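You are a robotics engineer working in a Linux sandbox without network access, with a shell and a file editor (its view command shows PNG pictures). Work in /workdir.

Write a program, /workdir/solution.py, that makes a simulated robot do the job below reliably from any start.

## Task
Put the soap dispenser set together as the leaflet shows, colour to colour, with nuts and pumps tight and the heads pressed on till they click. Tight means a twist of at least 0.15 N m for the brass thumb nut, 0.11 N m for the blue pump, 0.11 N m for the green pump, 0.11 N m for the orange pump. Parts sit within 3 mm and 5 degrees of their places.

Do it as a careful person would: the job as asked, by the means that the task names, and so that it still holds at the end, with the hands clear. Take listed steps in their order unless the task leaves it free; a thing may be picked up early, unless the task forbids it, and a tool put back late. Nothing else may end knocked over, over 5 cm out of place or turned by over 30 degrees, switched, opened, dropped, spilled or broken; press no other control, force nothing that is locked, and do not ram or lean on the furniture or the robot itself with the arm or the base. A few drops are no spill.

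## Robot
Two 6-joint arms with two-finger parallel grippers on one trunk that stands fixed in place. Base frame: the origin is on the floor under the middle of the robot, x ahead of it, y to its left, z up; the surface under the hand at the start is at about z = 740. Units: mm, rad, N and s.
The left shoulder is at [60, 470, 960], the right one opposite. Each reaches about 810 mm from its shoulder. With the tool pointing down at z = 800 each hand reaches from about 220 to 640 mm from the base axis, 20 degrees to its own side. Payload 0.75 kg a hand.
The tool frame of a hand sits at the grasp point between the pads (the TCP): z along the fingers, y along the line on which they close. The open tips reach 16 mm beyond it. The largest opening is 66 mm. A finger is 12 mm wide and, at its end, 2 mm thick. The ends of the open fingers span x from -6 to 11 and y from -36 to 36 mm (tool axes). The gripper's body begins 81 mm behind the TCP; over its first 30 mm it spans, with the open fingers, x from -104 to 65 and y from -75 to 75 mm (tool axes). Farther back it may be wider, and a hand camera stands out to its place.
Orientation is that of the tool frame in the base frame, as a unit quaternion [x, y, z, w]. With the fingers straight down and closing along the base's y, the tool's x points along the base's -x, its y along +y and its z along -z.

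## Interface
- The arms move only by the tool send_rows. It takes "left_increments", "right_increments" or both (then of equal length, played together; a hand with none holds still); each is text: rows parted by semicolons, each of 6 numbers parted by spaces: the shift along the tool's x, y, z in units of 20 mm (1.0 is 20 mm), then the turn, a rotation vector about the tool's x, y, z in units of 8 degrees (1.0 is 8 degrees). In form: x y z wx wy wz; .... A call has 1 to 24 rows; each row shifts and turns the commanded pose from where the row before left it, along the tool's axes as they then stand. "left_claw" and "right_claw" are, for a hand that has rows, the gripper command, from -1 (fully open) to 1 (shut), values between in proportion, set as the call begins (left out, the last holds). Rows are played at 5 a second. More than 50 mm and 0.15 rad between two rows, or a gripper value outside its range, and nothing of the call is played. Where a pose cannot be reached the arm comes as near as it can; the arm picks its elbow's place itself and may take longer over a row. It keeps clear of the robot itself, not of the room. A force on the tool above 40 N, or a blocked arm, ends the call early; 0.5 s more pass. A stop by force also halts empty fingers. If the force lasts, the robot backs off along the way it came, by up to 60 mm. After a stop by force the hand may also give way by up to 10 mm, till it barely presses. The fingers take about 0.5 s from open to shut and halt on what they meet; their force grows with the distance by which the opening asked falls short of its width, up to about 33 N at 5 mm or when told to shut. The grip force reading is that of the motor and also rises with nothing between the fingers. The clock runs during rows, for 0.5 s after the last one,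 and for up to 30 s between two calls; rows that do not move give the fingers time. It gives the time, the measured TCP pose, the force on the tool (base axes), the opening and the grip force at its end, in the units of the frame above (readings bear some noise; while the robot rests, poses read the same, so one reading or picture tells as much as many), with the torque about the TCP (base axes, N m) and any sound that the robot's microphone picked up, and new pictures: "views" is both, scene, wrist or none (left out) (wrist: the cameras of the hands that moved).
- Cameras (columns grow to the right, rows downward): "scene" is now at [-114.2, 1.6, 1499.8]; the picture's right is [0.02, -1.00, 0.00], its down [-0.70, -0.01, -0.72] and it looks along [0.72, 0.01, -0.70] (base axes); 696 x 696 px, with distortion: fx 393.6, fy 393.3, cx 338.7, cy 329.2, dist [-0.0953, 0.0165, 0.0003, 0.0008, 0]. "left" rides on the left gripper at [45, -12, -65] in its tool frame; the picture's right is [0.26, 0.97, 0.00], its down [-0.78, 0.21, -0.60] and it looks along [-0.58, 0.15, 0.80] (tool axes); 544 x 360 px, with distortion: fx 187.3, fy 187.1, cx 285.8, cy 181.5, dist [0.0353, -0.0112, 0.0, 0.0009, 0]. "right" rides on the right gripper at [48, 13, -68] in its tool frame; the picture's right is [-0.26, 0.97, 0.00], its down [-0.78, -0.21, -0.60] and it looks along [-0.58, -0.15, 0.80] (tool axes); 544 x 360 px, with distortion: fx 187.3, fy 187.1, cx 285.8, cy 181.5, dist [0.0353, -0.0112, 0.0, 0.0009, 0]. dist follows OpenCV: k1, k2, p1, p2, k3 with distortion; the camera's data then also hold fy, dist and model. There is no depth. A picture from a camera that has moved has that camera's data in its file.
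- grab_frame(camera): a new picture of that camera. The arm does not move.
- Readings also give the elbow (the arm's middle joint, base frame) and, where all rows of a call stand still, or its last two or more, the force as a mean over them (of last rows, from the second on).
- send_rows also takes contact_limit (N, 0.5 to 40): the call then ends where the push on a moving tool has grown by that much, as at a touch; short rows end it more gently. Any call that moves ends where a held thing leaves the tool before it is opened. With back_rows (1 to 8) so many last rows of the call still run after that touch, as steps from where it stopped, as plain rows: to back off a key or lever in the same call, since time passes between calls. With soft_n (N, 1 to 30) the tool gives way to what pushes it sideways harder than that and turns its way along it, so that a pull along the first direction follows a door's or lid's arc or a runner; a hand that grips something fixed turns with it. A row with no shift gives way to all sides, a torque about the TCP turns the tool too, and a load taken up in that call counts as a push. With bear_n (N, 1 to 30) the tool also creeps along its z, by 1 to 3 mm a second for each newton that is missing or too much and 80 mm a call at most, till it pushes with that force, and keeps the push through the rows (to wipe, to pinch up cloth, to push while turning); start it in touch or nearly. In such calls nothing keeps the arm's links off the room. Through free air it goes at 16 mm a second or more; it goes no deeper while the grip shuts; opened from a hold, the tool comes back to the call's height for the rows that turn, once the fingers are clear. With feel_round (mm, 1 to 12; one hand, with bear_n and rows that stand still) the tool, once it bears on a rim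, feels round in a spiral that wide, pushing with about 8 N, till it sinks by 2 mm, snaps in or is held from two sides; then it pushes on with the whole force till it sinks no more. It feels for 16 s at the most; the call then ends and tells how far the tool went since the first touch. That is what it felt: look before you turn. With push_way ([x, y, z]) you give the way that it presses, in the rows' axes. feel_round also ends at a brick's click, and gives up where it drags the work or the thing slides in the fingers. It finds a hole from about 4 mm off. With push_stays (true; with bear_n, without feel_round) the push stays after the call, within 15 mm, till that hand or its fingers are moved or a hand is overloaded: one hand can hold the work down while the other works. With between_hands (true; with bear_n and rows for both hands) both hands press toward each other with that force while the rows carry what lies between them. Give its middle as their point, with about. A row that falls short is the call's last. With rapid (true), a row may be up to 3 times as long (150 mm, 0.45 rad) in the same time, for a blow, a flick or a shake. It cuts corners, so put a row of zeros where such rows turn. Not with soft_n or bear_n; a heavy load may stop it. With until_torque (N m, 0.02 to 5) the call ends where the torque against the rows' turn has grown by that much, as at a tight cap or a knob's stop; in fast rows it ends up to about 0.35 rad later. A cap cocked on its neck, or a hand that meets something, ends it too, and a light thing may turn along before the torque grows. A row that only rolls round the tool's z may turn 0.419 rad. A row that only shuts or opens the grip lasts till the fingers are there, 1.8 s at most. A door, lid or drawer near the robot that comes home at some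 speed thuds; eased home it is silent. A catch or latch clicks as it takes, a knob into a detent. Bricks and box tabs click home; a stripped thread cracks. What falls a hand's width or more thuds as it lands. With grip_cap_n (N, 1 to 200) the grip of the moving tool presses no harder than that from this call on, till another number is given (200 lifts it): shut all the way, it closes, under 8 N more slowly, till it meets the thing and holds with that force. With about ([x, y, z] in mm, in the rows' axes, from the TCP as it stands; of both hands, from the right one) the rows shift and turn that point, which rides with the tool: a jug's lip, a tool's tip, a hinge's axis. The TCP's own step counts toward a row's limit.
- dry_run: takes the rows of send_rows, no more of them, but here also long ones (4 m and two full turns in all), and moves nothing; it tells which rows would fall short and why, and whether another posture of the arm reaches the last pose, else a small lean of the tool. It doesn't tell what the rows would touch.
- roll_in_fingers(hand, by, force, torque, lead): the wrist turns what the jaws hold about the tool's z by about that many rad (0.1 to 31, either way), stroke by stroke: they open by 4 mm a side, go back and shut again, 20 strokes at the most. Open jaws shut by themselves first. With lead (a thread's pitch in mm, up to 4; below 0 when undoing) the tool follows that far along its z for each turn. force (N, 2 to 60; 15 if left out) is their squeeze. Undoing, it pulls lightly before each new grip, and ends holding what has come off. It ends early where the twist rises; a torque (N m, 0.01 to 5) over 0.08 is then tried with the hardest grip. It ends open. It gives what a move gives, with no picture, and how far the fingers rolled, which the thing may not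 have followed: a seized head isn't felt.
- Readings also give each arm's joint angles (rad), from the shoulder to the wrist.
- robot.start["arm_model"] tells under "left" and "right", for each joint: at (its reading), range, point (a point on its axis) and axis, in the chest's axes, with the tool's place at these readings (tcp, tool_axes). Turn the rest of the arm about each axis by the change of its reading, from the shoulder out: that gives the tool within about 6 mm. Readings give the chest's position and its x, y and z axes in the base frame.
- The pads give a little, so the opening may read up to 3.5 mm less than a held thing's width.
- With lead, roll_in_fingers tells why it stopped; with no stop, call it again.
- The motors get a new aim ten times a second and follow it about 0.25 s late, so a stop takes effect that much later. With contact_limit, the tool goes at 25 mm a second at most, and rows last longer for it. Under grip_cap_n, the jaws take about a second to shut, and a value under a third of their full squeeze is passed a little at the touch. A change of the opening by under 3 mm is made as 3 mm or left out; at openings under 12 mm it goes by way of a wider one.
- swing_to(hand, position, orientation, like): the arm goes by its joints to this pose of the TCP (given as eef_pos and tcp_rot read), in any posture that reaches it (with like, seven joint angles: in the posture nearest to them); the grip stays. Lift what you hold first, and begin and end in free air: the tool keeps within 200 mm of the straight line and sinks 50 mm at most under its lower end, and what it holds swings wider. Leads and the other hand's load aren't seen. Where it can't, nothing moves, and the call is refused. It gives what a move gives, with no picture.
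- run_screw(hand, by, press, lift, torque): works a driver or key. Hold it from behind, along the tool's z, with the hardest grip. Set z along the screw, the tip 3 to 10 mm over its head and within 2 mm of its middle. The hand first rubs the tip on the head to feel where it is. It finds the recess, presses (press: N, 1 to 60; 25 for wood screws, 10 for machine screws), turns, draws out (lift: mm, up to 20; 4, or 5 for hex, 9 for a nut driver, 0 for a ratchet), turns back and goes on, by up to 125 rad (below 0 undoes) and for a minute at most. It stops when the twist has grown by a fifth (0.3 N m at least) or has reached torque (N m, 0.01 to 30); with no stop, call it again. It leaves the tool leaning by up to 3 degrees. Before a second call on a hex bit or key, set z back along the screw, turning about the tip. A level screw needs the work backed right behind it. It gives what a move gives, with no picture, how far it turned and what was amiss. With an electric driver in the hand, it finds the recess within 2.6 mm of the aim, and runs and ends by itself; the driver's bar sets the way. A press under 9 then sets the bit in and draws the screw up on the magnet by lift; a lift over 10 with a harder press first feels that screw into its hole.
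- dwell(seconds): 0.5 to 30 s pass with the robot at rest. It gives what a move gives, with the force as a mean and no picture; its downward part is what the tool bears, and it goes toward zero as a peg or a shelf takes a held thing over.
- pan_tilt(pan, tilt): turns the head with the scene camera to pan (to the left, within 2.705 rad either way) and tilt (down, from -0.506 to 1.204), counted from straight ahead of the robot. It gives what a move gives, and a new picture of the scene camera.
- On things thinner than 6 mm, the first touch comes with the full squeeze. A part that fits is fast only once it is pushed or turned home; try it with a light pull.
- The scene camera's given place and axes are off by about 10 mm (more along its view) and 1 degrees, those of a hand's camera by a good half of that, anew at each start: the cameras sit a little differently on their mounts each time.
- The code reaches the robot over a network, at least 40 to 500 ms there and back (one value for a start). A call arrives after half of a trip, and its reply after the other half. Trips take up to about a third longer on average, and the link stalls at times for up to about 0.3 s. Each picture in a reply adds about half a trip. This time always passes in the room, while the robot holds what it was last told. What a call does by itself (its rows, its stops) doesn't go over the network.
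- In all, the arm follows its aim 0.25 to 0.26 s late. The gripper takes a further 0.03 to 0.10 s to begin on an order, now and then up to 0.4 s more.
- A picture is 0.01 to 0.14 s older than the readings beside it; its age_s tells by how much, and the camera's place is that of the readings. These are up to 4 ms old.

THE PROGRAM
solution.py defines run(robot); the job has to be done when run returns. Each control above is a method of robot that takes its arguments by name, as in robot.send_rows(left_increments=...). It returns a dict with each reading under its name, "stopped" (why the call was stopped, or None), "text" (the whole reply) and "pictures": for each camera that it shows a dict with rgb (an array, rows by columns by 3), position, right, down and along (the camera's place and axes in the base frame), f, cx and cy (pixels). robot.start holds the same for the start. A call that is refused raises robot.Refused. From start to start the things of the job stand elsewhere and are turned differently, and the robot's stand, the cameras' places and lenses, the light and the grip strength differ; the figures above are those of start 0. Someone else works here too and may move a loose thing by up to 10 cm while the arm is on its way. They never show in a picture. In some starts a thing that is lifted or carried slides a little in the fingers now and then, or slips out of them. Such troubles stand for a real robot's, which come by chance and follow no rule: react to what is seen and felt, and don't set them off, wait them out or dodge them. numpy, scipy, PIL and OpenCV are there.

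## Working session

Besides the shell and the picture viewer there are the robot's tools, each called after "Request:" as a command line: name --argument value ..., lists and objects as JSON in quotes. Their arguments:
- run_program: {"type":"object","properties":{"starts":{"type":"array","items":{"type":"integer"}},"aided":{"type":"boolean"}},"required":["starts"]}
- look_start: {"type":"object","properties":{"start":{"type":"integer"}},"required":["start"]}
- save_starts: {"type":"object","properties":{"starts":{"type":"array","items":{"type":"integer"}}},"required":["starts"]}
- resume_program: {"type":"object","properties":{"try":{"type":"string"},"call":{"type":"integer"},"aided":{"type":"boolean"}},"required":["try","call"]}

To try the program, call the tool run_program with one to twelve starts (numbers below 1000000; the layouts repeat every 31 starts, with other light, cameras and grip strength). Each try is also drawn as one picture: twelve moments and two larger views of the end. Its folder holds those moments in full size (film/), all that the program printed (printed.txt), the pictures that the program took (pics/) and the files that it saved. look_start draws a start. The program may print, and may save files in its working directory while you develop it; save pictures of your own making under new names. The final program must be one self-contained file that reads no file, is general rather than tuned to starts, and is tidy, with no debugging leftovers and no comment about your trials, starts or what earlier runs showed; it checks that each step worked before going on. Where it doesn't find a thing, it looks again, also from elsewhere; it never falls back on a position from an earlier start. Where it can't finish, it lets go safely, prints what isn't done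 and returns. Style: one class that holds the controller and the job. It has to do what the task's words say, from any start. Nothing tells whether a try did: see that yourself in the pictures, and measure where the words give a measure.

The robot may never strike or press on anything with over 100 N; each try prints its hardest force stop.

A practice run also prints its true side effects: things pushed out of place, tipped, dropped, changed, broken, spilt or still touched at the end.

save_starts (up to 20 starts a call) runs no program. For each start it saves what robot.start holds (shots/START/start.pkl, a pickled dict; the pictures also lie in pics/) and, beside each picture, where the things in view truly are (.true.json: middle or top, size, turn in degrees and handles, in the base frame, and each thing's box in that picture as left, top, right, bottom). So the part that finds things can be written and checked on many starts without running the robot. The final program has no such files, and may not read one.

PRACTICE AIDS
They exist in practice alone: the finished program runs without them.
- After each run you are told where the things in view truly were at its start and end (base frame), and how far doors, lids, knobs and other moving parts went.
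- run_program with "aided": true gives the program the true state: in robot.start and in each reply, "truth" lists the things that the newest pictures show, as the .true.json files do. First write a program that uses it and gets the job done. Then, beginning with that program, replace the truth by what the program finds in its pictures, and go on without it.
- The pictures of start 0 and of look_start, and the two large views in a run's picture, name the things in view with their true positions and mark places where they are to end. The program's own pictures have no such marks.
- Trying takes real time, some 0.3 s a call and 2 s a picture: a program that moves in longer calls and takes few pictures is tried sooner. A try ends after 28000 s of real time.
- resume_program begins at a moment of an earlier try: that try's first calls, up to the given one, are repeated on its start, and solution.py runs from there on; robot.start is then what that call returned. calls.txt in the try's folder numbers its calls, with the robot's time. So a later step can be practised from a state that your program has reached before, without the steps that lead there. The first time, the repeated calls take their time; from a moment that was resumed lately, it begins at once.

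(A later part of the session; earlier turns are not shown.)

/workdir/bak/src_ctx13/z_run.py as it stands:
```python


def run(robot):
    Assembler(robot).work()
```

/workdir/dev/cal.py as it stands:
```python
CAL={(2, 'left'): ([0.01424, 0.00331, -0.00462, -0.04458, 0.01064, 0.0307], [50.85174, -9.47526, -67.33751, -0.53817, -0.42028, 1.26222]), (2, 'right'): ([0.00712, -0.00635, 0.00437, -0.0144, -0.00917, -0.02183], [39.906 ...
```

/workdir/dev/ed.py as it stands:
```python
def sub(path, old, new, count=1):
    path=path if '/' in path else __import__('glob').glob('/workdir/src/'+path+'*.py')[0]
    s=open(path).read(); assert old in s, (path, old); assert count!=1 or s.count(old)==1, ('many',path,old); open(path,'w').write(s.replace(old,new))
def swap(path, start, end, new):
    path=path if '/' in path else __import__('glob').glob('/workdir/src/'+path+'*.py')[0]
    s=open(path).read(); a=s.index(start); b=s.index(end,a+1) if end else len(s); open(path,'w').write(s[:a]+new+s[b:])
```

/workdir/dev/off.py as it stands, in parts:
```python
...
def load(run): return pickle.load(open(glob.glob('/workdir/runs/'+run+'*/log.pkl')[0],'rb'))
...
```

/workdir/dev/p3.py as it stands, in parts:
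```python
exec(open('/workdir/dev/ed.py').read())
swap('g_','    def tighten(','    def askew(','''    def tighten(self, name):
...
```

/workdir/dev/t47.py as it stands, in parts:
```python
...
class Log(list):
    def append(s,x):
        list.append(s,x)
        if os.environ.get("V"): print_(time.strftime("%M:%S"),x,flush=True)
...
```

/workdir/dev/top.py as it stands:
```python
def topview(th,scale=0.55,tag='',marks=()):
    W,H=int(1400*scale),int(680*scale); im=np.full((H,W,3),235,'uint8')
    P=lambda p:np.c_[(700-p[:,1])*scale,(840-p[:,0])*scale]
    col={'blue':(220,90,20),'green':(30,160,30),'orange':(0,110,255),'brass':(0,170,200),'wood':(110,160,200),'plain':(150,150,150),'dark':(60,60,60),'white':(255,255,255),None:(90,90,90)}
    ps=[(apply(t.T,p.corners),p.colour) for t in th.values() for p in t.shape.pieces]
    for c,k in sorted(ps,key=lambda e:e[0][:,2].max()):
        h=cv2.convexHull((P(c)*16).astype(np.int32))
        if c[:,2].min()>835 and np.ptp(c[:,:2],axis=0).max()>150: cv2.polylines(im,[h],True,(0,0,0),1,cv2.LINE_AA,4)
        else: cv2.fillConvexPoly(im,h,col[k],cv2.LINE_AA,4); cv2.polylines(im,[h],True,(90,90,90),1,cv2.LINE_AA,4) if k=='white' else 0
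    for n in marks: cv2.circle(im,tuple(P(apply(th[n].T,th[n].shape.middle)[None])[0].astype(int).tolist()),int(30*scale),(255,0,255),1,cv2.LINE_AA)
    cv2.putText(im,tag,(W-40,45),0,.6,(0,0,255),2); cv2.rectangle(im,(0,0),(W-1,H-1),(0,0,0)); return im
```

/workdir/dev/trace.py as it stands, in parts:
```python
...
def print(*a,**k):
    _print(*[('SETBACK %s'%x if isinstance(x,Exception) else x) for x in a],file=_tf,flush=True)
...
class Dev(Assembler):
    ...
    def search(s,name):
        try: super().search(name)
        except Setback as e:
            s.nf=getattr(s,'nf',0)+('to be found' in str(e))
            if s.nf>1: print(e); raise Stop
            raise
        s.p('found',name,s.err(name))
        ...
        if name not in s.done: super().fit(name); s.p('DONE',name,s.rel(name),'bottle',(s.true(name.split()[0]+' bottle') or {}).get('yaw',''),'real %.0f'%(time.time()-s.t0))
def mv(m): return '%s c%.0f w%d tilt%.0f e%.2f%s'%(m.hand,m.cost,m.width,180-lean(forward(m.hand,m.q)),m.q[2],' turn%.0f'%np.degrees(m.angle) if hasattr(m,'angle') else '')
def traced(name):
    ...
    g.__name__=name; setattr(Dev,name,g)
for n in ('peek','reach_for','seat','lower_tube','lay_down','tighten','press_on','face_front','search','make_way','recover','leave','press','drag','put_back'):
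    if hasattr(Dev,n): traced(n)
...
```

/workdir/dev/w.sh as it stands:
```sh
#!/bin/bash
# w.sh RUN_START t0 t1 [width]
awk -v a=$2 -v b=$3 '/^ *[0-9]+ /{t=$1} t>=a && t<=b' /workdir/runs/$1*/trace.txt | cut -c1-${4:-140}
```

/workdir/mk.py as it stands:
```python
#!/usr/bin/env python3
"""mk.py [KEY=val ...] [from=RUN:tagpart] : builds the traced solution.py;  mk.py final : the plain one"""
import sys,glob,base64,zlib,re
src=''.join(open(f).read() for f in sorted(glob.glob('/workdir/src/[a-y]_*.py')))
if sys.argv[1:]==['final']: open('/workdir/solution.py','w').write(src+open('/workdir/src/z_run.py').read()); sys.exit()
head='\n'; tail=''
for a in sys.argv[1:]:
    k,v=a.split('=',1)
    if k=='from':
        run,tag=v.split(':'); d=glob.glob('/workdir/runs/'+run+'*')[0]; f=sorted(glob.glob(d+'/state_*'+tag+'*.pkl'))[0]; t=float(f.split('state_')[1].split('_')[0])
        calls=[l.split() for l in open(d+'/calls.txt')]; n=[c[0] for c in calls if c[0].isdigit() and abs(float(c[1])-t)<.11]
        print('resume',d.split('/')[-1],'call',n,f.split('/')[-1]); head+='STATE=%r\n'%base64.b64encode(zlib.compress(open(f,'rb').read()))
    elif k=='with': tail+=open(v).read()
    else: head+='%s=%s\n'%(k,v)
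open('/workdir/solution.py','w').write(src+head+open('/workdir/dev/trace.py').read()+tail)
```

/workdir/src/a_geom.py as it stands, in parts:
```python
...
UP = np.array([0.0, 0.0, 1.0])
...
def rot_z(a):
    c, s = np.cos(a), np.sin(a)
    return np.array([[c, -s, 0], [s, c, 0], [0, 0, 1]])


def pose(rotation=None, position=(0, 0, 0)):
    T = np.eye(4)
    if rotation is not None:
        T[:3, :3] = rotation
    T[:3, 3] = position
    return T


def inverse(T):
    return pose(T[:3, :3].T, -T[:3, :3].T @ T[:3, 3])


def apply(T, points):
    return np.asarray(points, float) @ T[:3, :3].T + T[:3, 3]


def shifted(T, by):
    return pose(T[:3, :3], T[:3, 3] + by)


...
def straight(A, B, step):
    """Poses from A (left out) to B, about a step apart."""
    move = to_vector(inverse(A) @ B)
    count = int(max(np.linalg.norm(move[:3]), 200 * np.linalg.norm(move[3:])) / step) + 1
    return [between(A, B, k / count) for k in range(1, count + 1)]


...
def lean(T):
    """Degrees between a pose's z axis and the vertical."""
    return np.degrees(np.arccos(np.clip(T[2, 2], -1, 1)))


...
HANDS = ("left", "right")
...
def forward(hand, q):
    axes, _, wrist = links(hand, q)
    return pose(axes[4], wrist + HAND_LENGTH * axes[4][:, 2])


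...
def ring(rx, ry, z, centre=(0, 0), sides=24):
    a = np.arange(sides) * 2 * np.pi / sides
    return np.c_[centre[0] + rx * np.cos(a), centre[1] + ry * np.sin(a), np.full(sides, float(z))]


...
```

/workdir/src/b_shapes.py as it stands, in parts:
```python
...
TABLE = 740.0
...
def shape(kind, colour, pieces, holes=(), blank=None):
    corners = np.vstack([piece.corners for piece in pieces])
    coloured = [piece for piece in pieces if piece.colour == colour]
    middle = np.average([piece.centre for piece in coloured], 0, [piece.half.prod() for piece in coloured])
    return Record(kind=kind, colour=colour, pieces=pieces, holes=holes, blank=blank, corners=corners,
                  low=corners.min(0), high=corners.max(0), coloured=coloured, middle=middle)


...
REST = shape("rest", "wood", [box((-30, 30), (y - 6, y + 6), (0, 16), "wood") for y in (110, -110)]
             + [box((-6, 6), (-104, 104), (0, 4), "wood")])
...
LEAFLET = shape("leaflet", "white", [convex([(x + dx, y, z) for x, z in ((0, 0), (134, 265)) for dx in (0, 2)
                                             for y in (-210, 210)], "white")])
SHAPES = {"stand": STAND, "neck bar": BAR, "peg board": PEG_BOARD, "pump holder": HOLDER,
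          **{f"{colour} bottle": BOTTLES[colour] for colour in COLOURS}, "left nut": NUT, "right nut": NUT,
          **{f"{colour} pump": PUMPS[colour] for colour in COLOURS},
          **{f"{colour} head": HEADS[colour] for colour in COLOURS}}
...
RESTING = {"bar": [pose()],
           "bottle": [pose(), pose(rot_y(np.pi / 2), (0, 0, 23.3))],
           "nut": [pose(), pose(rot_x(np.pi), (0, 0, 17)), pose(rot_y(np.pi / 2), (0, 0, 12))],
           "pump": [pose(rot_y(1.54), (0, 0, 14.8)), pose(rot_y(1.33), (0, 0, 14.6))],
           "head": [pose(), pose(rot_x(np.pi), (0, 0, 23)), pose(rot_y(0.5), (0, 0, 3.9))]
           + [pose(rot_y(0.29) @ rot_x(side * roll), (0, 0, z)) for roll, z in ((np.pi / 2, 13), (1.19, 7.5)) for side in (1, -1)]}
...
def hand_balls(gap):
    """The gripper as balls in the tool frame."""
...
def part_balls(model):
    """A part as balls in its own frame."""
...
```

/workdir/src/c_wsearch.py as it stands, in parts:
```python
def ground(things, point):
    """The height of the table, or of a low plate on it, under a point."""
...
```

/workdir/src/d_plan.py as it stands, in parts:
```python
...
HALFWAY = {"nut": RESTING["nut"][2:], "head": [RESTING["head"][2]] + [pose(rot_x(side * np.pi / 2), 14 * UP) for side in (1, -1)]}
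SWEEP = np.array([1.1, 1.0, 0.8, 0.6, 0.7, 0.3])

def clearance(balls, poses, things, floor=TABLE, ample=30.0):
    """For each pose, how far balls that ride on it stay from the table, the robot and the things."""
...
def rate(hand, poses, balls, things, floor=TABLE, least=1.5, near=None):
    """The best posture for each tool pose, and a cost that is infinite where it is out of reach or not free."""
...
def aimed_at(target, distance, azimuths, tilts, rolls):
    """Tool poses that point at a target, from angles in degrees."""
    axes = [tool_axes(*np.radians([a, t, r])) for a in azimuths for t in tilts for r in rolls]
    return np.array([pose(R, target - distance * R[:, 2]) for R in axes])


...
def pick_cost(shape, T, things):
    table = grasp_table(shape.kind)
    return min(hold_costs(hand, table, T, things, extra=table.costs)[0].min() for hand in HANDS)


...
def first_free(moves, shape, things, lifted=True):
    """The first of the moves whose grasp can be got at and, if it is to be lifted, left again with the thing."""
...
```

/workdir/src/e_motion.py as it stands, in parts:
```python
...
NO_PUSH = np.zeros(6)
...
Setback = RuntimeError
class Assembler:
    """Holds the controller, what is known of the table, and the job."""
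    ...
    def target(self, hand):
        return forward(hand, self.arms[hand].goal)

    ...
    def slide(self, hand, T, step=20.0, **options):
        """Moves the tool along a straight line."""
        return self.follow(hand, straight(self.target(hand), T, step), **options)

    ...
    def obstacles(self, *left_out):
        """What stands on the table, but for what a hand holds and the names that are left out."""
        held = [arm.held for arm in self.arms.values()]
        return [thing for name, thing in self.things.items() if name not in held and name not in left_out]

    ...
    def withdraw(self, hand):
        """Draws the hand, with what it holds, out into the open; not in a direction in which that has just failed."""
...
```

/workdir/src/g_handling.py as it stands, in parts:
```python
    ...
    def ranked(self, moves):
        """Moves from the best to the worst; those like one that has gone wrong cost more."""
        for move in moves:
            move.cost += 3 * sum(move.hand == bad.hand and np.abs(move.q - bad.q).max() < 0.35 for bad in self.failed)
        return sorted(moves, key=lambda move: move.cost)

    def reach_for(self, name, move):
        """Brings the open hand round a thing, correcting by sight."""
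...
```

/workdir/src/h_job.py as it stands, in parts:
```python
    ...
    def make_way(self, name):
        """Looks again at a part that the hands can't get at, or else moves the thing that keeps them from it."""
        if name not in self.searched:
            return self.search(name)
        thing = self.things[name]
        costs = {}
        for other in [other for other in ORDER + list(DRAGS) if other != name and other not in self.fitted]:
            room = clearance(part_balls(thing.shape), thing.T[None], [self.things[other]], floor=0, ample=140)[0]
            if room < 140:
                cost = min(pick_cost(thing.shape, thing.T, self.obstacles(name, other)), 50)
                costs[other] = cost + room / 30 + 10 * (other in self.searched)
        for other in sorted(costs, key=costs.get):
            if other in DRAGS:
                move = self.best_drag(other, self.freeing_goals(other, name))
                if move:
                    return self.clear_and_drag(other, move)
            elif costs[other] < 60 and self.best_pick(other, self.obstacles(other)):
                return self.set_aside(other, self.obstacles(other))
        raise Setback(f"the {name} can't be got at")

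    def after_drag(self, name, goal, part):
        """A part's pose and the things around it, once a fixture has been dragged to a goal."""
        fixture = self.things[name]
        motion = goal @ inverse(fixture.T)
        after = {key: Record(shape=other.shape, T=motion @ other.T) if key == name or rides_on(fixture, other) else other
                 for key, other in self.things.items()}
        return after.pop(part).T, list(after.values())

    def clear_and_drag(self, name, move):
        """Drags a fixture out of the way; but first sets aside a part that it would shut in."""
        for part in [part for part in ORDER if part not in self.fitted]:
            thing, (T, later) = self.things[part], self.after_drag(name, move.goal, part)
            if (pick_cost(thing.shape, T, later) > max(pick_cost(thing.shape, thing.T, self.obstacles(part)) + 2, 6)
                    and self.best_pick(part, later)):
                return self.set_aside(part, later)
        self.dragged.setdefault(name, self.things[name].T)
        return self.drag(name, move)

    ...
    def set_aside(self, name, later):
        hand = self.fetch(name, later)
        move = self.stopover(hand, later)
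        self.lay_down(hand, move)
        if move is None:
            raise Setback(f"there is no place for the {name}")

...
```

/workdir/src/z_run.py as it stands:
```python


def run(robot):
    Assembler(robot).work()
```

```bash
cd /workdir && dev/w.sh 067_start176 2200 2530 170 | grep -v "refit [a-z]* [a-z]* 0\.[5-9]" | head -90
```

```text
2202  refit stand 0.87/0.1 d [1.3 0.1 0.2] err [0.4 3.4 0.4] l0/0
2202  refit rest 0.80/-1.1 d [0.1 1.  0.9] err [-1.1 -2.   0.6] l0/0
2208 grip 0.71/0.3 gap 24.5 d [-0.1 -0.2 -0.2] [-1.  2.  0.] err [1.4 1.7 1.7] l3/0
2211 grip 0.81/0.2 gap 24.5 d [-0.   0.2 -0.1] [-0.  0. -0.] err [1.5 2.2 1.3] l3/1
2211 SEAT blue head left c1 w26 tilt42 e1.88
2215  grip 0.74/0.1 gap 24.5 d [-0.   0.   0.1] [-1. -0. -0.] err [-1.1  2.7  1.3] l1/3
2215  refit stand 0.57/-0.0 d [-1.1 -0.5 -0.2] err [-0.6  2.9  0.2] l0/0
2218  grip 0.75/0.1 gap 24.5 d [-0.  -0.1  0.4] [0. 0. 0.] err [-0.5  2.7  1.4] l0/2
2218  refit stand 0.53/-0.4 d [0.8 0.3 0.1] err [0.2 3.1 0.3] l0/0
2221  peck [0.8 6.8 2.9]
2224  peck [-1.2  0.1 -1.1]
2225 PRESS_ON blue head
2225  PRESS left 25
     ! heard: snap
2232  LEAVE left blue head
2235   refit stand 0.59/-0.3 d [-1.2 -0.2 -0.3] err [-1.  3. -0.] l0/0
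2235 FACE_FRONT blue head
2235  REACH_FOR blue head left c2 w26 tilt0 e1.19 turn18
2239   refit stand 0.69/-0.1 d [-0.6 -0.3  0.6] err [-1.2  2.7  0.6] l0/0
2242   refit stand 0.66/-0.3 d [-0.   0.1  0.3] err [-1.1  2.8  0.9] l0/0
2246  grip 0.68/-0.0 gap 24.5 d [-0.7  0.3  0.9] [ 1.  0. -1.] err [-0.5  3.2 -0.1] l1/1
2247  turn 18/18  gap 24.5/33 [-11.4  -4.2 153. ] yaw 17.0 tilt 1 stand [513.0, 150.0] -91.0 94.0
2248  grip 0.75/-0.1 gap 24.5 d [-0.   0.2 -0.2] [ 0. -0. -0.] err [-0.5  3.5  0.3] l1/1
2248  refit stand 0.55/0.3 d [ 0.6  0.3 -1.3] err [-0.8  3.1 -0.4] l0/0
2251  LEAVE left blue head
2254   refit stand 0.82/-0.2 d [ 0.5 -0.5  1.3] err [-0.2  2.6  1. ] l0/0
2254  REACH_FOR blue head left c2 w26 tilt0 e1.19 turn-28
2258   refit stand 0.83/-0.1 d [ 0.2 -0.1 -0.2] err [-0.   2.6  0.7] l0/0
2260   refit stand 0.82/-0.2 d [-0.2  0.1  0.1] err [-0.1  2.6  0.8] l0/0
2266  grip 0.74/-0.1 gap 24.5 d [-0.3  0.4  0. ] [ 1. -0. -1.] err [-0.9  3.7 -0.7] l1/1
2267  turn -28/-28  gap 24.5/33 [-10.5   0.8 155. ] yaw -10.0 tilt 1 stand [513.0, 150.0] -91.0 83.0
2268  grip 0.67/0.2 gap 24.5 d [-0.1 -0.1  0.5] [ 0.  0. -0.] err [-0.3  2.7 -0.5] l1/1
2268  refit stand 0.57/-0.3 d [-0.5  0.2 -0.2] err [-0.8  3.   0.6] l0/0
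2268  PRESS left 20
2274  turn -4/-4  gap 24.5/33 [ -9.5   1.8 154. ] yaw -13.0 tilt 0 stand [513.0, 150.0] -91.0 83.0
2275  grip 0.64/0.2 gap 24.5 d [-0.1 -0.1  0.2] [0. 0. 0.] err [-0.3  2.7 -1.2] l1/0
2275  refit stand 0.54/-0.2 d [-0.2  0.3 -0.3] err [-0.9  3.3  0.3] l0/0
2278  turn 18/18  gap 24.5/33 [-11.4  -2.2 154. ] yaw 4.0 tilt 0 stand [513.0, 150.0] -91.0 94.0
2278  grip 0.68/0.0 gap 24.5 d [ 0.2  0.2 -0.5] [-0. -0. -0.] err [ 0.1  2.8 -0.8] l1/0
2278  refit stand 0.55/0.0 d [ 0.3 -0.1 -0.4] err [-0.6  3.1 -0. ] l0/0
2280  turn -5/-5  gap 24.5/33 [-10.5  -0.2 154. ] yaw 0.0 tilt 0 stand [513.0, 150.0] -91.0 89.0
2281  grip 0.67/0.1 gap 24.5 d [-0.  -0.2  0.1] [0. 0. 0.] err [-0.5  2.7 -0.5] l1/0
2281  refit stand 0.52/0.0 d [ 0.2 -0.1 -0. ] err [-0.4  3.  -0.1] l0/0
2283  LEAVE left blue head
2287   refit stand 0.71/-0.3 d [-0.1 -0.4  1. ] err [-0.4  2.6  0.9] l0/0
2287 DONE blue head [-11.5  -1.2 153. ] yaw 0.0 tilt 1 stand [513.0, 150.0] -91.0 bottle 89.0 real 2518
2287 MAKE_WAY green head
2287  SEARCH green head
2305   found green head [-0.4  2.8 -0.1] l90/90
2305 REACH_FOR green head right c17 w48 tilt40 e1.74
2320 grip 0.67/-0.9 gap 46.7 d [1.  0.9 0.6] [ 1.  2. -2.] err [-0.2  2.3  0.8] l92/90
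2324 grip 0.74/-0.7 gap 46.7 d [ 0.3  0.1 -0.8] [-0.  0.  0.] err [-0.8  2.4  1. ] l92/90
2324 LAY_DOWN right right c8 w48 tilt52 e1.25
     ! 2329 STOP swing stopped (right hand): the held thing left the tool; the commanded pose is now the measured [ 407.  541. 1147.] [392.   0. 802.]
SETBACK the right arm stopped: stopped (right hand): the held thing left the tool; the commanded pose is now the measured one
2329 RECOVER green head
2338  SEARCH green head
2440   found green head [-1.   2.1  0.4] l69/72
2440 MAKE_WAY green head
SETBACK the green head can't be got at
2440 RECOVER green head
2445 MAKE_WAY green head
SETBACK the green head can't be got at
2445 RECOVER green head
2449 MAKE_WAY green head
SETBACK the green head can't be got at
2449 RECOVER green head
2453 MAKE_WAY green head
SETBACK the green head can't be got at
2453 RECOVER green head
2457 MAKE_WAY green head
SETBACK the green head can't be got at
2457 RECOVER green head
2461 MAKE_WAY green head
SETBACK the green head can't be got at
2461 RECOVER green head
2465 MAKE_WAY green head
SETBACK the green head can't be got at
2471 PUT_BACK pump holder
2471  DRAG pump holder right c2 w4 tilt55 e1.86
2471   REACH_FOR pump holder right c2 w4 tilt55 e1.86
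SETBACK the right arm has no free way
2475 RECOVER pump holder
2479 PUT_BACK pump holder
2479  DRAG pump holder right c3 w4 tilt60 e1.89
2479   REACH_FOR pump holder right c3 w4 tilt60 e1.89
2491   grip 0.00/0.0 gap 2.9 d [ 0.  0. -0.] [0. 0. 0.] err [ 1.6  2.8 -0. ] l0/0
2502   SEARCH pump holder
2523    found pump holder [ 0.   2.7 -0.3] l0/0
Not done: the green head can't be got at; not fitted: green head, orange head
```

View /workdir/runs/067_start176/film.png

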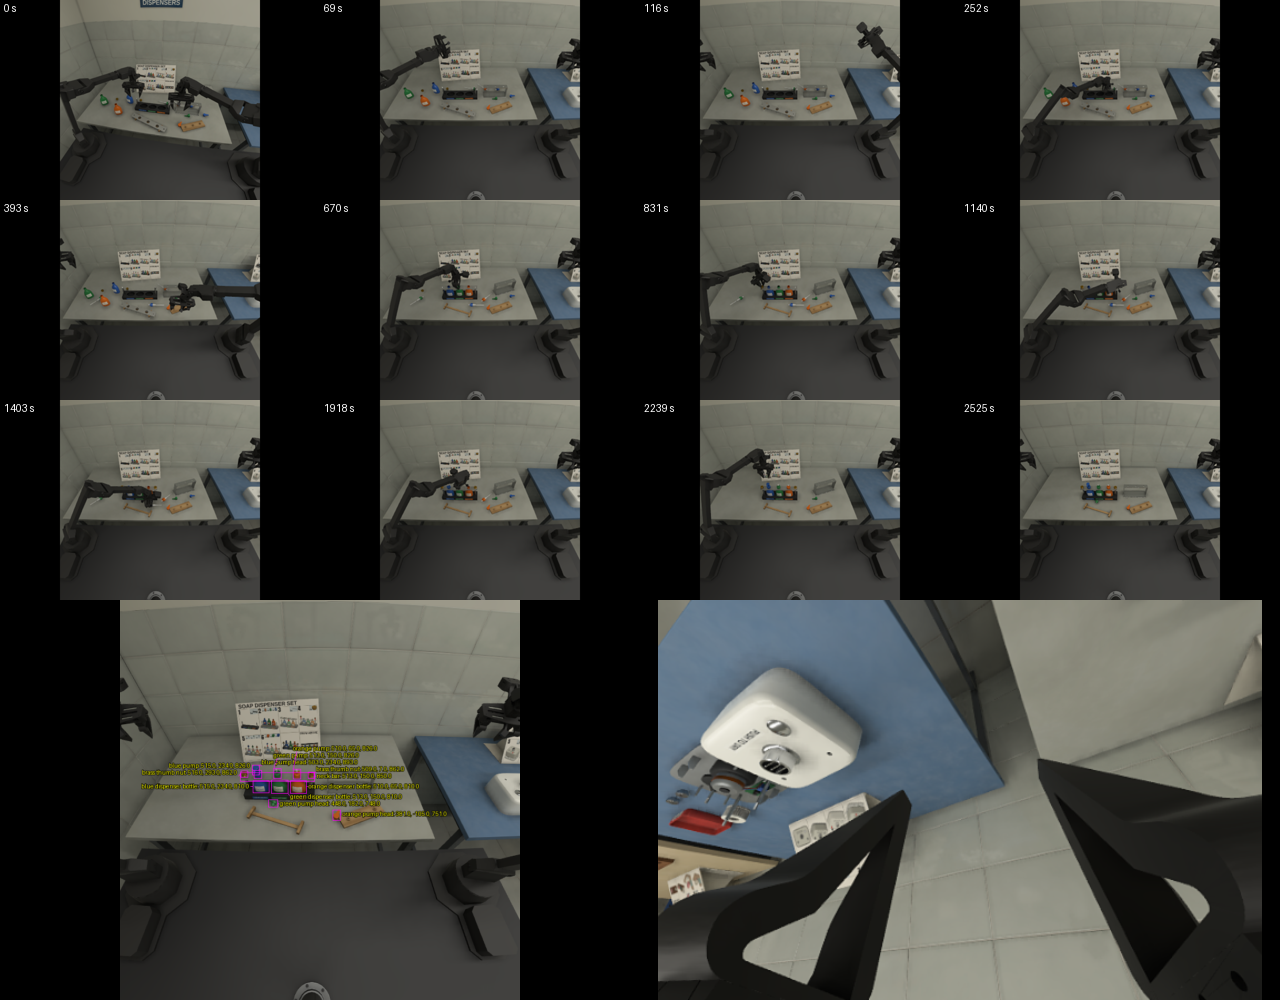

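```bash
cd /workdir && export OMP_NUM_THREADS=1 OPENBLAS_NUM_THREADS=1 && cat dev/off.py | head -40; ls runs/067_start176/*.pkl | tail -14; grep -c . runs/067_start176/calls.txt; grep -h "w48" runs/0[56]*/trace.txt | grep REACH_FOR | wc -l; grep -l "w48" runs/0[56]*/trace.txt
```

```text
import pickle,sys,glob,time,json
for f in sorted(glob.glob('/workdir/src/[a-y]_*.py')): pass
exec(''.join(open(f).read() for f in sorted(glob.glob('/workdir/src/[a-y]_*.py')))+open('/workdir/dev/cal.py').read()+open('/workdir/dev/lab.py').read())
np.set_printoptions(suppress=True,linewidth=190,precision=2)
def load(run): return pickle.load(open(glob.glob('/workdir/runs/'+run+'*/log.pkl')[0],'rb'))
def thaw(V):
    for v in V: v.rgb=v.rgb.astype('float32'); v.layers={}
    return V
def truth(start): return json.load(open(glob.glob('/workdir/shots/%d/pics/*scene.true.json'%start)[0]))['things']
def image(v): return (255*(v.rgb[...,::-1].clip(0,255)/255)**.8).astype('uint8')
def overlay(v,items,scale=1.25,tag=''):
    im=cv2.resize(image(v),None,fx=scale,fy=scale,interpolation=cv2.INTER_CUBIC)
    for s,T in items:
        try: P,px,n,c=outline(v,s,T,spacing=3)
        except ValueError: continue
        for p in ((px+.5)*scale-.5).round().astype(int): cv2.circle(im,tuple(map(int,p)),0,(255,0,255),-1)
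    cv2.putText(im,tag,(5,14),0,.5,(0,0,255)); return im
def draw(v,s,T,scale=3,pad=15,size=None,tag=''):
    P,px,n,c=outline(v,s,T,spacing=2); im=image(v)
    if not len(px): return np.zeros((10,10,3),'uint8')
    a=np.maximum(px.min(0)-pad,0).astype(int); b=(px.max(0)+pad).astype(int); im=im[a[1]:b[1],a[0]:b[0]]
    if size: scale=size/max(im.shape[:2])
    im=cv2.resize(im,None,fx=scale,fy=scale,interpolation=cv2.INTER_CUBIC)
    for p in ((px-a+.5)*scale-.5).round().astype(int): cv2.circle(im,tuple(map(int,p)),0,(255,0,255),-1)
    cv2.putText(im,tag,(3,12),0,.4,(0,0,255)); return im
def grid(ims,n,out='/workdir/v/m.png'):
    ims=list(ims); h=max(i.shape[0] for i in ims); w=max(i.shape[1] for i in ims)
    ims=[np.pad(i,((0,h-i.shape[0]),(0,w-i.shape[1]),(0,0))) for i in ims]; ims+=[ims[0]*0]*(-len(ims)%n)
    cv2.imwrite(out,np.vstack([np.hstack(ims[i:i+n]) for i in range(0,len(ims),n)]))
runs/067_start176/state_02110.6_fit_blue_head.pkl
runs/067_start176/state_02286.8_fit_green_head.pkl
runs/067_start176/state_02329.3_recover.pkl
runs/067_start176/state_02439.8_recover.pkl
runs/067_start176/state_02444.9_recover.pkl
runs/067_start176/state_02448.9_recover.pkl
runs/067_start176/state_02453.0_recover.pkl
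runs/067_start176/state_02457.1_recover.pkl
runs/067_start176/state_02461.0_recover.pkl
runs/067_start176/state_02468.6_rest_arms_.pkl
runs/067_start176/state_02470.9_put_back_pump_holder.pkl
runs/067_start176/state_02475.1_recover.pkl
runs/067_start176/state_02522.6_rest_arms_.pkl
runs/067_start176/state_02525.1_end.pkl
1501
5
runs/055_start83/trace.txt
runs/057_start116/trace.txt
runs/063_start136/trace.txt
runs/067_start176/trace.txt
runs/067_start178/trace.txt
```

```bash
cd /workdir && export OMP_NUM_THREADS=1 OPENBLAS_NUM_THREADS=1 && for r in 055_start83 057_start116 063_start136 067_start178; do echo == $r; grep -A9 "REACH_FOR.*w48" runs/$r/trace.txt | grep -v refit | cut -c1-150; done
cat >> dev/w.py <<'E'
SHI={**SHAPES,'leaflet':LEAFLET,'rest':REST}
def getstate(run,tag):
    d=pickle.load(open(sorted(glob.glob('/workdir/runs/%s*/state_*%s*.pkl'%(run,tag)))[0],'rb'))
    for t in d['things'].values(): t.shape=SHI[t.shape]
    x=Assembler.__new__(Assembler); vars(x).update(d); return x
E
cat > dev/t50.py <<'E'
# how often has a dropped part no grasp?  t50.py RUN TAG name N
exec(open('/workdir/dev/w.py').read())
x=getstate(sys.argv[1],sys.argv[2]); name=sys.argv[3]; sh=SHAPES[name]; things=x.obstacles(name); rng=np.random.default_rng(0)
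S=x.things['stand'].T; res=[]
while len(res)<int(sys.argv[4]):
    k=rng.integers(len(RESTING[sh.kind])); P=apply(S,(rng.uniform(-130,130),rng.uniform(-240,240),0)); P[2]=TABLE
    T=pose(rot_z(rng.uniform(0,6.28)),P)@RESTING[sh.kind][k]
    room=clearance(part_balls(sh),T[None],things,floor=0,ample=90)[0]
    if room<0 or ground(things,P)>TABLE: continue
    l=apply(inverse(S),apply(T,sh.middle)); res.append((k,room,l[0],l[1],pick_cost(sh,T,things)))
res=np.array(res); bad=~np.isfinite(res[:,4])
for side,m in (('front',res[:,2]<-42),('ends',abs(res[:,2])<=42),('back',res[:,2]>42)):
    print(side,[ '%d-%d: %d/%d'%(a,b,(bad&m&(res[:,1]>=a)&(res[:,1]<b)).sum(),(m&(res[:,1]>=a)&(res[:,1]<b)).sum()) for a,b in ((0,5),(5,12),(12,25),(25,45),(45,99))])
print('by rest',[(k,int((bad&(res[:,0]==k)).sum()),int((res[:,0]==k).sum())) for k in range(len(RESTING[sh.kind]))])
E
python dev/t50.py 067_start176 02444 "green head" 300;python dev/t50.py 067_start176 02444 "left nut" 200; python dev/t50.py 067_start176 02444 "green pump" 200
```

```text
== 055_start83
2237 REACH_FOR green head right c27 w48 tilt40 e1.73
2258 grip 0.71/-0.5 gap 46.8 d [-0.5 -0.4 -0.3] [ 0. -1. -1.] err [-0.6  2.3  1.1] l92/91
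2263 grip 0.87/-0.5 gap 46.8 d [-0.  -0.   0.2] [-0. -0.  0.] err [-0.2  1.8 -0.2] l92/91
2263 LAY_DOWN right right c18 w48 tilt39 e1.63
2271  grip 0.80/-0.5 gap 46.8 d [0.1 0.1 0. ] [-0. -0. -0.] err [-0.1  1.3  1. ] l90/89
== 057_start116
2132 REACH_FOR orange head right c14 w48 tilt50 e1.41
2150 grip 0.77/0.1 gap 46.8 d [-0.4 -0.4  0.8] [-2. -0.  0.] err [ 2.6 -2.   1.2] l91/90
2155 grip 0.86/0.4 gap 46.8 d [-0.1 -0.1  0.5] [-0. -0. -0.] err [ 2.1 -1.2  0.7] l91/90
2155 LAY_DOWN right right c6 w48 tilt40 e1.84
2166  grip 0.89/0.0 gap 46.8 d [ 0.4 -0.4 -0.2] [ 0.  0. -0.] err [4.3 0.  0.2] l0/2
2173  SEARCH orange head
2193   found orange head [ 4.5 -0.5  0.5] l0/0
== 063_start136
2508 REACH_FOR blue head left c15 w48 tilt19 e0.96
2540 grip 0.76/0.2 gap 46.6 d [-1.2  0.7 -0.2] [ 1.  4. -5.] err [-3.6 -4.9 -0.7] l74/72
2546 grip 0.82/0.0 gap 46.6 d [ 0. -0. -0.] [-0. -0.  0.] err [-4.1 -5.5 -1.2] l73/72
2546 LAY_DOWN left left c6 w48 tilt54 e1.46
2559  grip 0.64/0.4 gap 46.6 d [-0.1 -0.3 -0. ] [-0.  0.  0.] err [-2.3 -4.2  1.5] l0/2
2568  SEARCH blue head
2587   found blue head [-3.  -5.   1.7] l0/0
== 067_start178
2138 REACH_FOR orange head right c14 w48 tilt29 e1.35
2154 grip 0.84/0.0 gap 46.9 d [ 0.1  0.7 -1.3] [-0.  4. -2.] err [ 2.5 -2.6  2.1] l73/72
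2156 grip 0.89/-0.2 gap 46.9 d [ 0.3 -0.1 -0.5] [-0.  1. -0.] err [ 2.5 -2.1  2.8] l74/72
2156 LAY_DOWN right right c6 w48 tilt44 e1.85
2166  grip 0.88/0.2 gap 46.9 d [-0.2  0.1  0.2] [-0. -0.  0.] err [ 5.8 -1.1  2. ] l0/3
2174  SEARCH orange head
2188   found orange head [ 4.5 -0.2  0.4] l29/29
front ['0-5: 5/12', '5-12: 8/23', '12-25: 0/25', '25-45: 5/37', '45-99: 0/17']
ends ['0-5: 2/6', '5-12: 1/4', '12-25: 2/7', '25-45: 0/12', '45-99: 1/9']
back ['0-5: 8/8', '5-12: 10/14', '12-25: 20/28', '25-45: 25/44', '45-99: 34/54']
by rest [(0, 11, 43), (1, 6, 37), (2, 11, 38), (3, 21, 49), (4, 18, 46), (5, 24, 42), (6, 30, 45)]
front ['0-5: 4/7', '5-12: 2/13', '12-25: 0/15', '25-45: 0/24', '45-99: 0/14']
ends ['0-5: 0/1', '5-12: 2/3', '12-25: 2/7', '25-45: 0/9', '45-99: 0/11']
back ['0-5: 3/3', '5-12: 9/10', '12-25: 7/10', '25-45: 19/30', '45-99: 20/43']
by rest [(0, 12, 57), (1, 36, 79), (2, 20, 64)]
front ['0-5: 0/17', '5-12: 0/15', '12-25: 0/18', '25-45: 0/13', '45-99: 0/5']
ends ['0-5: 0/2', '5-12: 0/8', '12-25: 0/5', '25-45: 0/11', '45-99: 0/3']
back ['0-5: 3/10', '5-12: 4/12', '12-25: 2/26', '25-45: 6/35', '45-99: 5/20']
by rest [(0, 8, 84), (1, 12, 116)]
```

```bash
cd /workdir && export OMP_NUM_THREADS=1 OPENBLAS_NUM_THREADS=1 && cat >> src/d_plan.py <<'E'
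def rake_moves(shape, T, things):
    """Ways to set the fingertips on top of a part that can't be gripped, and to draw it over the table to where it can."""
    corners = apply(T, np.vstack([piece.corners for piece in shape.coloured]))
    top = np.r_[apply(T, shape.middle)[:2], corners[:, 2].max() + RAKE.hover]
    ways = []
    for far in RAKE.distances:
        for way in ring(far, far, 0):
            room = clearance(part_balls(shape), np.array([T] + straight(T, shifted(T, way), 8)), things, floor=0)
            if room.min() > min(room[0] - 1, 4):
                ways.append((pick_cost(shape, shifted(T, way), things) + far / 30 + 15 / (max(room[-1], 0) + 3), way))
    ways = sorted((entry for entry in ways if np.isfinite(entry[0])), key=lambda entry: entry[0])
    tools = aimed_at(top, RAKE.tip, range(0, 360, 15), range(0, 76, 15), range(-180, 180, 15))
    moves = []
    for hand in HANDS:
        q, costs = rate(hand, tools, hand_balls(RAKE.gap), things, least=3)
        able = np.argsort(costs)[:min(np.isfinite(costs).sum(), 150)]
        for cost, way in ways[:20] if len(able) else ():
            worst = np.max([rate(hand, pose(None, share * way - 6 * UP) @ tools[able], hand_balls(RAKE.gap), things,
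                                 near=q[able, None])[1] for share in (0, 0.3, 0.6, 1)], 0)
            moves += [Record(cost=cost + worst[k], hand=hand, q=q[able[k]], T=T, opening=RAKE.gap, way=way)
                      for k in np.argsort(worst)[:8] if np.isfinite(worst[k])]
    return moves


E
python - <<'E'
exec(open('dev/ed.py').read())
sub('d','SWEEP = np.array','''# Raking: the fingers' gap, their length beyond the tool's point, their height over the part, the push (N) and how far.
RAKE = Record(gap=10, tip=16.0, hover=4.0, push=4.0, distances=(30, 60, 110, 180))
SWEEP = np.array''')
E
tail -c 400 src/d_plan.py | cat -A | tail -5; grep -n -B3 "def rake_moves" src/d_plan.py
cat > dev/t51.py <<'E'
# can an ungraspable part be raked?  t51.py RUN TAG name N
exec(open('/workdir/dev/w.py').read())
x=getstate(sys.argv[1],sys.argv[2]); name=sys.argv[3]; sh=SHAPES[name]; things=x.obstacles(name); rng=np.random.default_rng(0)
S=x.things['stand'].T; n=0; T=x.things[name].T
while n<int(sys.argv[4]):
    if n:
        k=rng.integers(len(RESTING[sh.kind])); P=apply(S,(rng.uniform(-130,130),rng.uniform(-240,240),0)); P[2]=TABLE
        T=pose(rot_z(rng.uniform(0,6.28)),P)@RESTING[sh.kind][k]
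        room=clearance(part_balls(sh),T[None],things,floor=0,ample=90)[0]
        if room<0 or ground(things,P)>TABLE or np.isfinite(pick_cost(sh,T,things)): continue
    n+=1; t0=time.time(); ms=sorted(rake_moves(sh,T,things),key=lambda m:m.cost); m=first_free(ms,sh,things,False)
    print(apply(inverse(S),apply(T,sh.middle)).round(),len(ms),m and (m.hand,round(m.cost),m.way.round()[:2],round(180-lean(forward(m.hand,m.q))),m.q.round(2)),'%.0fs'%(time.time()-t0),flush=True)
E
python dev/t51.py 067_start176 02444 "green head" 25
```

```text
            moves += [Record(cost=cost + worst[k], hand=hand, q=q[able[k]], T=T, opening=RAKE.gap, way=way)$
                      for k in np.argsort(worst)[:8] if np.isfinite(worst[k])]$
    return moves$
$
$
408-    return moves
409-
410-
411:def rake_moves(shape, T, things):
[-66.  24.  10.] 8 ('left', 16, array([-78., -78.]), 30, array([ 0.87,  0.66,  1.65, -0.7 ,  0.87,  0.3 ])) 2s
[-121.  159.   10.] 160 ('left', 10, array([-29.,   8.]), 0, array([0.44, 0.4 , 2.03, 0.  , 0.72, 0.96])) 2s
[-75.  74.  10.] 88 ('left', 8, array([-42., -42.]), 30, array([ 0.81,  0.63,  1.72, -0.67,  0.93, -1.62])) 2s
[  83. -133.   14.] 2 ('right', 14, array([-30., -52.]), 60, array([ 0.64,  1.1 ,  1.03, -1.57, -0.35, -0.22])) 1s
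[-100.  -82.   10.] 152 ('left', 13, array([-55., -95.]), 15, array([ 0.93,  0.73,  1.42, -0.28,  0.85, -0.21])) 2s
[  78. -114.   11.] 0 None 0s
[109. -50.  11.] 4 ('left', 16, array([30., 52.]), 45, array([ 0.4 ,  1.09,  0.91,  0.88,  0.81, -0.64])) 1s
[111. -44.  11.] 6 None 1s
[117. -30.  14.] 88 ('left', 7, array([16., 58.]), 45, array([ 0.36,  1.08,  0.91,  0.88,  0.84, -0.67])) 2s
[ 65. 100.  14.] 27 ('left', 8, array([  0., 110.]), 45, array([0.13, 1.07, 0.95, 0.8 , 1.35, 2.72])) 3s
[ 127. -156.   11.] 0 None 1s
[85.  1. 14.] 0 None 2s
[ 64. 208.  10.] 160 ('left', 10, array([ 0., 30.]), 15, array([0.11, 0.91, 1.07, 0.25, 1.28, 0.03])) 2s
[67. 41. 11.] 0 None 1s
[ 103. -221.   11.] 64 ('right', 14, array([-110.,    0.]), 45, array([ 0.73,  0.99,  1.1 , -0.82,  0.45, -0.99])) 1s
[ 78. 179.  11.] 128 ('left', 12, array([-52.,  30.]), 30, array([0.06, 0.89, 1.19, 0.59, 1.11, 1.35])) 1s
[59. 99. 11.] 30 ('left', 8, array([  0., 110.]), 45, array([0.13, 1.04, 1.  , 0.81, 1.33, 2.71])) 1s
[ 57. -96.  11.] 0 None 0s
[ 136. -140.   11.] 0 None 0s
[ 66. -19.  11.] 0 None 1s
[ 72. -60.  11.] 0 None 1s
[ 110. -207.   11.] 8 ('right', 17, array([-174.,  -47.]), 45, array([ 0.74,  1.05,  0.99,  2.4 , -0.5 ,  0.24])) 1s
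[ 81. -96.  14.] 0 None 1s
[-70. -51.  10.] 80 ('left', 11, array([-52., -30.]), 30, array([ 0.97,  0.82,  1.33, -0.62,  1.04, -0.27])) 1s
[-110.    4.   10.] 80 ('left', 11, array([ -0., -30.]), 15, array([ 0.73,  0.5 ,  1.86,  0.03,  0.52, -0.07])) 1s
```

```bash
cd /workdir && export OMP_NUM_THREADS=1 OPENBLAS_NUM_THREADS=1 && python - <<'E'
exec(open('dev/ed.py').read())
sub('h','''                return self.set_aside(other, self.obstacles(other))
        raise Setback(f"the {name} can't be got at")
''','''                return self.set_aside(other, self.obstacles(other))
        self.rake(name)

    def rake(self, name):
        """Draws a part out of a tight place with the fingertips."""
        thing, things = self.things[name], self.obstacles(name)
        move = first_free(self.ranked(rake_moves(thing.shape, thing.T, things)), thing.shape, things, False)
        if move is None:
            raise Setback(f"the {name} can't be got at")
        hand = move.hand
        self.reach_for(name, move)
        self.lost.add(name)
        touch = shifted(self.target(hand), -(RAKE.hover + 2) * UP)
        self.slide(hand, touch, 3, push=[0, 0, -RAKE.push, 0, 0, 0])
        self.slide(hand, shifted(touch, move.way), 5)
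        self.slide(hand, shifted(touch, move.way + 2 * RAKE.hover * UP), 6, push=NO_PUSH)
        thing.T = shifted(thing.T, move.way)
        self.withdraw(hand)
        self.search(name)
''')
E
sed -i "s/'drag','put_back')/'drag','put_back','rake')/" dev/trace.py
sed -i "s/def mv(m): return '%s c%.0f w%d tilt%.0f e%.2f%s'%(m.hand,m.cost,m.width,/def mv(m): return '%s c%.0f w%d tilt%.0f e%.2f%s'%(m.hand,m.cost,getattr(m,'width',0),/" dev/trace.py
grep -n "def mv" dev/trace.py; ./mk.py TRIES=6 from=067_start176:02444 SHOTS="('head',)"
```

```text
104:def mv(m): return '%s c%.0f w%d tilt%.0f e%.2f%s'%(m.hand,m.cost,getattr(m,'width',0),180-lean(forward(m.hand,m.q)),m.q[2],' turn%.0f'%np.degrees(m.angle) if hasattr(m,'angle') else '')
resume 067_start176 call ['1451'] state_02444.9_recover.pkl
```

Request:
resume_program --try "067_start176" --call 1451 --aided true

```text
start 176: the program ran to its end; ended at 3310 s after 574 calls; force stops 2, the hardest at 40 N; side effects: ds green head on the floor; ds holder was pushed out of place; picture: runs/068_start176/film.png
truly, at the start (base frame, mm): neck bar middle [359.0, 157.0, 759.0], turned -109.0 degrees; blue dispenser bottle middle [572.0, 389.0, 800.0], turned 70.0 degrees; green dispenser bottle middle [507.0, 636.0, 800.0], turned 125.0 degrees; orange dispenser bottle middle [420.0, 446.0, 800.0], turned 108.0 degrees; brass thumb nut middle [606.0, 288.0, 748.0], turned 30.0 degrees; brass thumb nut middle [582.0, 538.0, 748.0], turned 175.0 degrees; blue pump middle [615.0, -245.0, 754.0], turned -62.0 degrees; blue pump head middle [505.0, -335.0, 751.0], turned 1.0 degrees; green pump middle [607.0, 54.0, 754.0], turned 75.0 degrees; green pump head middle [483.0, -170.0, 750.0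], turned -100.0 degrees; orange pump middle [629.0, -57.0, 754.0], turned 45.0 degrees; orange pump head middle [381.0, -105.0, 751.0], turned 63.0 degrees; bar rest middle [359.0, 157.0, 748.0], turned -109.0 degrees; dispenser stand middle [518.0, 150.0, 803.0], turned -90.0 degrees; peg board middle [384.0, -210.0, 752.0], turned -68.0 degrees; pump holder middle [538.0, -170.0, 794.0], turned -90.0 degrees
truly, at the end (base frame, mm): neck bar middle [491.0, 183.0, 850.0], turned -104.0 degrees; blue dispenser bottle middle [511.0, 266.0, 810.0], turned 74.0 degrees; green dispenser bottle middle [491.0, 184.0, 810.0], turned 77.0 degrees; orange dispenser bottle middle [470.0, 101.0, 810.0], turned 80.0 degrees; brass thumb nut middle [456.0, 45.0, 862.0], turned 39.0 degrees; brass thumb nut middle [525.0, 322.0, 862.0], turned 126.0 degrees; blue pump middle [511.0, 266.0, 826.0], turned -76.0 degrees; blue pump head middle [372.0, -51.0, 750.0], turned 156.0 degrees; green pump middle [575.0, 11.0, 754.0], turned 4.0 degrees; orange pump middle [521.0, 53.0, 754.0], turned -16.0 degrees; orange pump head middle [381.0, -105.0, 751.0], turned 63.0 degrees; peg board middle [384.0, -210.0, 752.0], turned -68.0 degrees
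10 done; real 682
```

```bash
cd /workdir && head -50 runs/068_start176/trace.txt | cut -c1-170; head -5 runs/068_start176/calls.txt; cat runs/068_start176/printed.txt | head
```

```text
2482 MAKE_WAY green head
2482  SEARCH green head
2567   found green head [-0.3  2.8  0.6] l180/180
2567 REACH_FOR green head right c12 w16 tilt55 e1.67
2579  refit green head 0.74/-0.7 d [ 0.4  0.1 -0.1] err [-0.1  2.7  0.5] l180/180
2581  refit green head 0.83/-0.6 d [ 0.2  0.1 -0.1] err [0.1 2.9 0.4] l179/180
2581  refit stand 0.06/-0.0 d [0. 0. 0.] err [ 22.6 -31.4   0.9] l0/0
2581  refit orange head 0.77/-0.2 d [0.8 0.4 0.4] err [-0.2  4.   0.4] l0/0
2586 grip 0.73/-0.7 gap 14.8 d [-0.8 -0.3  0.1] [-0. -0.  1.] err [0.  2.2 0.7] l178/179
2590 grip 0.90/-0.9 gap 14.8 d [ 0.2  0.1 -0.2] [ 0. -0.  0.] err [-0.2  1.6 -0.4] l178/179
2590 LAY_DOWN right right c11 w16 tilt35 e1.58
2598  grip 0.77/-0.9 gap 14.8 d [ 0.2 -0.1 -0.1] [ 0.  0. -0.] err [0.1 2.5 1.5] l90/90
2606  SEARCH green head
2642   found green head [0.6 2.5 1.3] l69/78
2642 REACH_FOR green head right c13 w6 tilt21 e1.37
2654  refit green head 0.78/-1.0 d [-0.7  1.1 -0.2] err [-0.2  3.7  1.1] l69/78
2656  refit green head 0.80/-0.7 d [ 0.6  0.8 -0.2] err [0.2 4.  0.8] l69/78
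2656  refit stand 0.12/0.3 d [0. 0. 0.] err [ 22.6 -31.4   0.9] l0/0
2656  refit peg board 0.77/-0.5 d [ 2.2 -0.3 -0.5] err [ 2.2  1.6 -0.3] l0/0
2656  refit orange head 0.88/0.4 d [ 1.7 -1.  -0.6] err [ 1.3  2.8 -0.2] l0/0
2656  refit rest 0.12/2.0 d [0. 0. 0.] err [-1.1 -2.   0.6] l0/0
2668 grip 0.55/-0.7 gap 5.9 d [-0.5  0.3 -0.1] [ 0.  0. -0.] err [0.1 3.9 1.5] l69/68
2672 grip 0.55/-0.8 gap 5.9 d [0.  0.  0.1] [ 0.  0. -0.] err [0.6 3.4 0.9] l70/68
2672 SEAT green head right c9 w6 tilt90 e0.85
2684  grip 0.57/-0.8 gap 5.9 d [-0.2  0.2 -0. ] [-0. -0.  0.] err [-0.4  1.8  1.4] l0/1
2684  refit stand 0.07/-0.3 d [0. 0. 0.] err [ 22.6 -31.4   0.9] l0/0
2684  refit green pump 0.00/0.0 d [0. 0. 0.] err [-61.9 142.1  72.8] l0/88
2684  PEEK right green pump
2687   grip 0.61/-0.8 gap 5.9 d [0.1 1.2 0.2] [12.  0. -1.] err [-0.4  1.   2.8] l11/1
2690  refit stand 0.05/0.3 d [0. 0. 0.] err [ 22.6 -31.4   0.9] l0/0
2690  refit green pump 0.03/0.3 d [0. 0. 0.] err [-61.9 142.1  72.8] l0/88
SETBACK the green pump isn't as it was
2690 RECOVER green head
2692  SEARCH stand
2715   found stand [ 0.1  2.8 -0.3] l0/0
2715  SEARCH green pump
2731   refit stand 0.80/0.1 d [-0.3 -0.3  0.7] err [0.2 2.6 0.3] l0/0
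2731   refit green pump 0.15/-1.3 d [0. 0. 0.] err [-86.  173.5  72.2] l0/88
2731   refit green pump 0.23/-0.9 d [0. 0. 0.] err [-84.5 176.2  71.5] l0/88
2731   found green pump [-0.2  3.2 -0. ] l89/88
2731 LAY_DOWN right right c12 w6 tilt19 e1.26
2740  grip 0.50/-1.0 gap 5.9 d [-0.1 -0.4 -0. ] [ 0.  0. -0.] err [1.8 3.6 1.9] l90/79
2750  SEARCH green head
2787   found green head [ 0.4  2.  -0.3] l90/90
2787 REACH_FOR green head right c13 w16 tilt20 e1.47
2796  refit green head 0.71/-0.5 d [-0.5  1.2  0.1] err [-0.   3.1 -0.2] l90/90
2799  refit green head 0.73/-0.5 d [ 0.1  0.  -0.3] err [ 0.   3.2 -0.5] l90/90
2799  refit stand 0.85/0.1 d [-0.9  1.2 -0.4] err [-1.1  3.6 -0.1] l0/0
2799  refit peg board 0.81/0.1 d [-0.6 -0.7 -0.3] err [ 1.6  0.9 -0.6] l0/0
2799  refit orange head 0.89/0.7 d [-0.2 -0.3 -0.6] err [ 1.1  2.5 -0.8] l0/0
1 1.0 s send_rows
2 2.6 s swing_to
3 3.8 s send_rows
4 5.2 s swing_to
5 6.7 s swing_to
10 done; real 682
```

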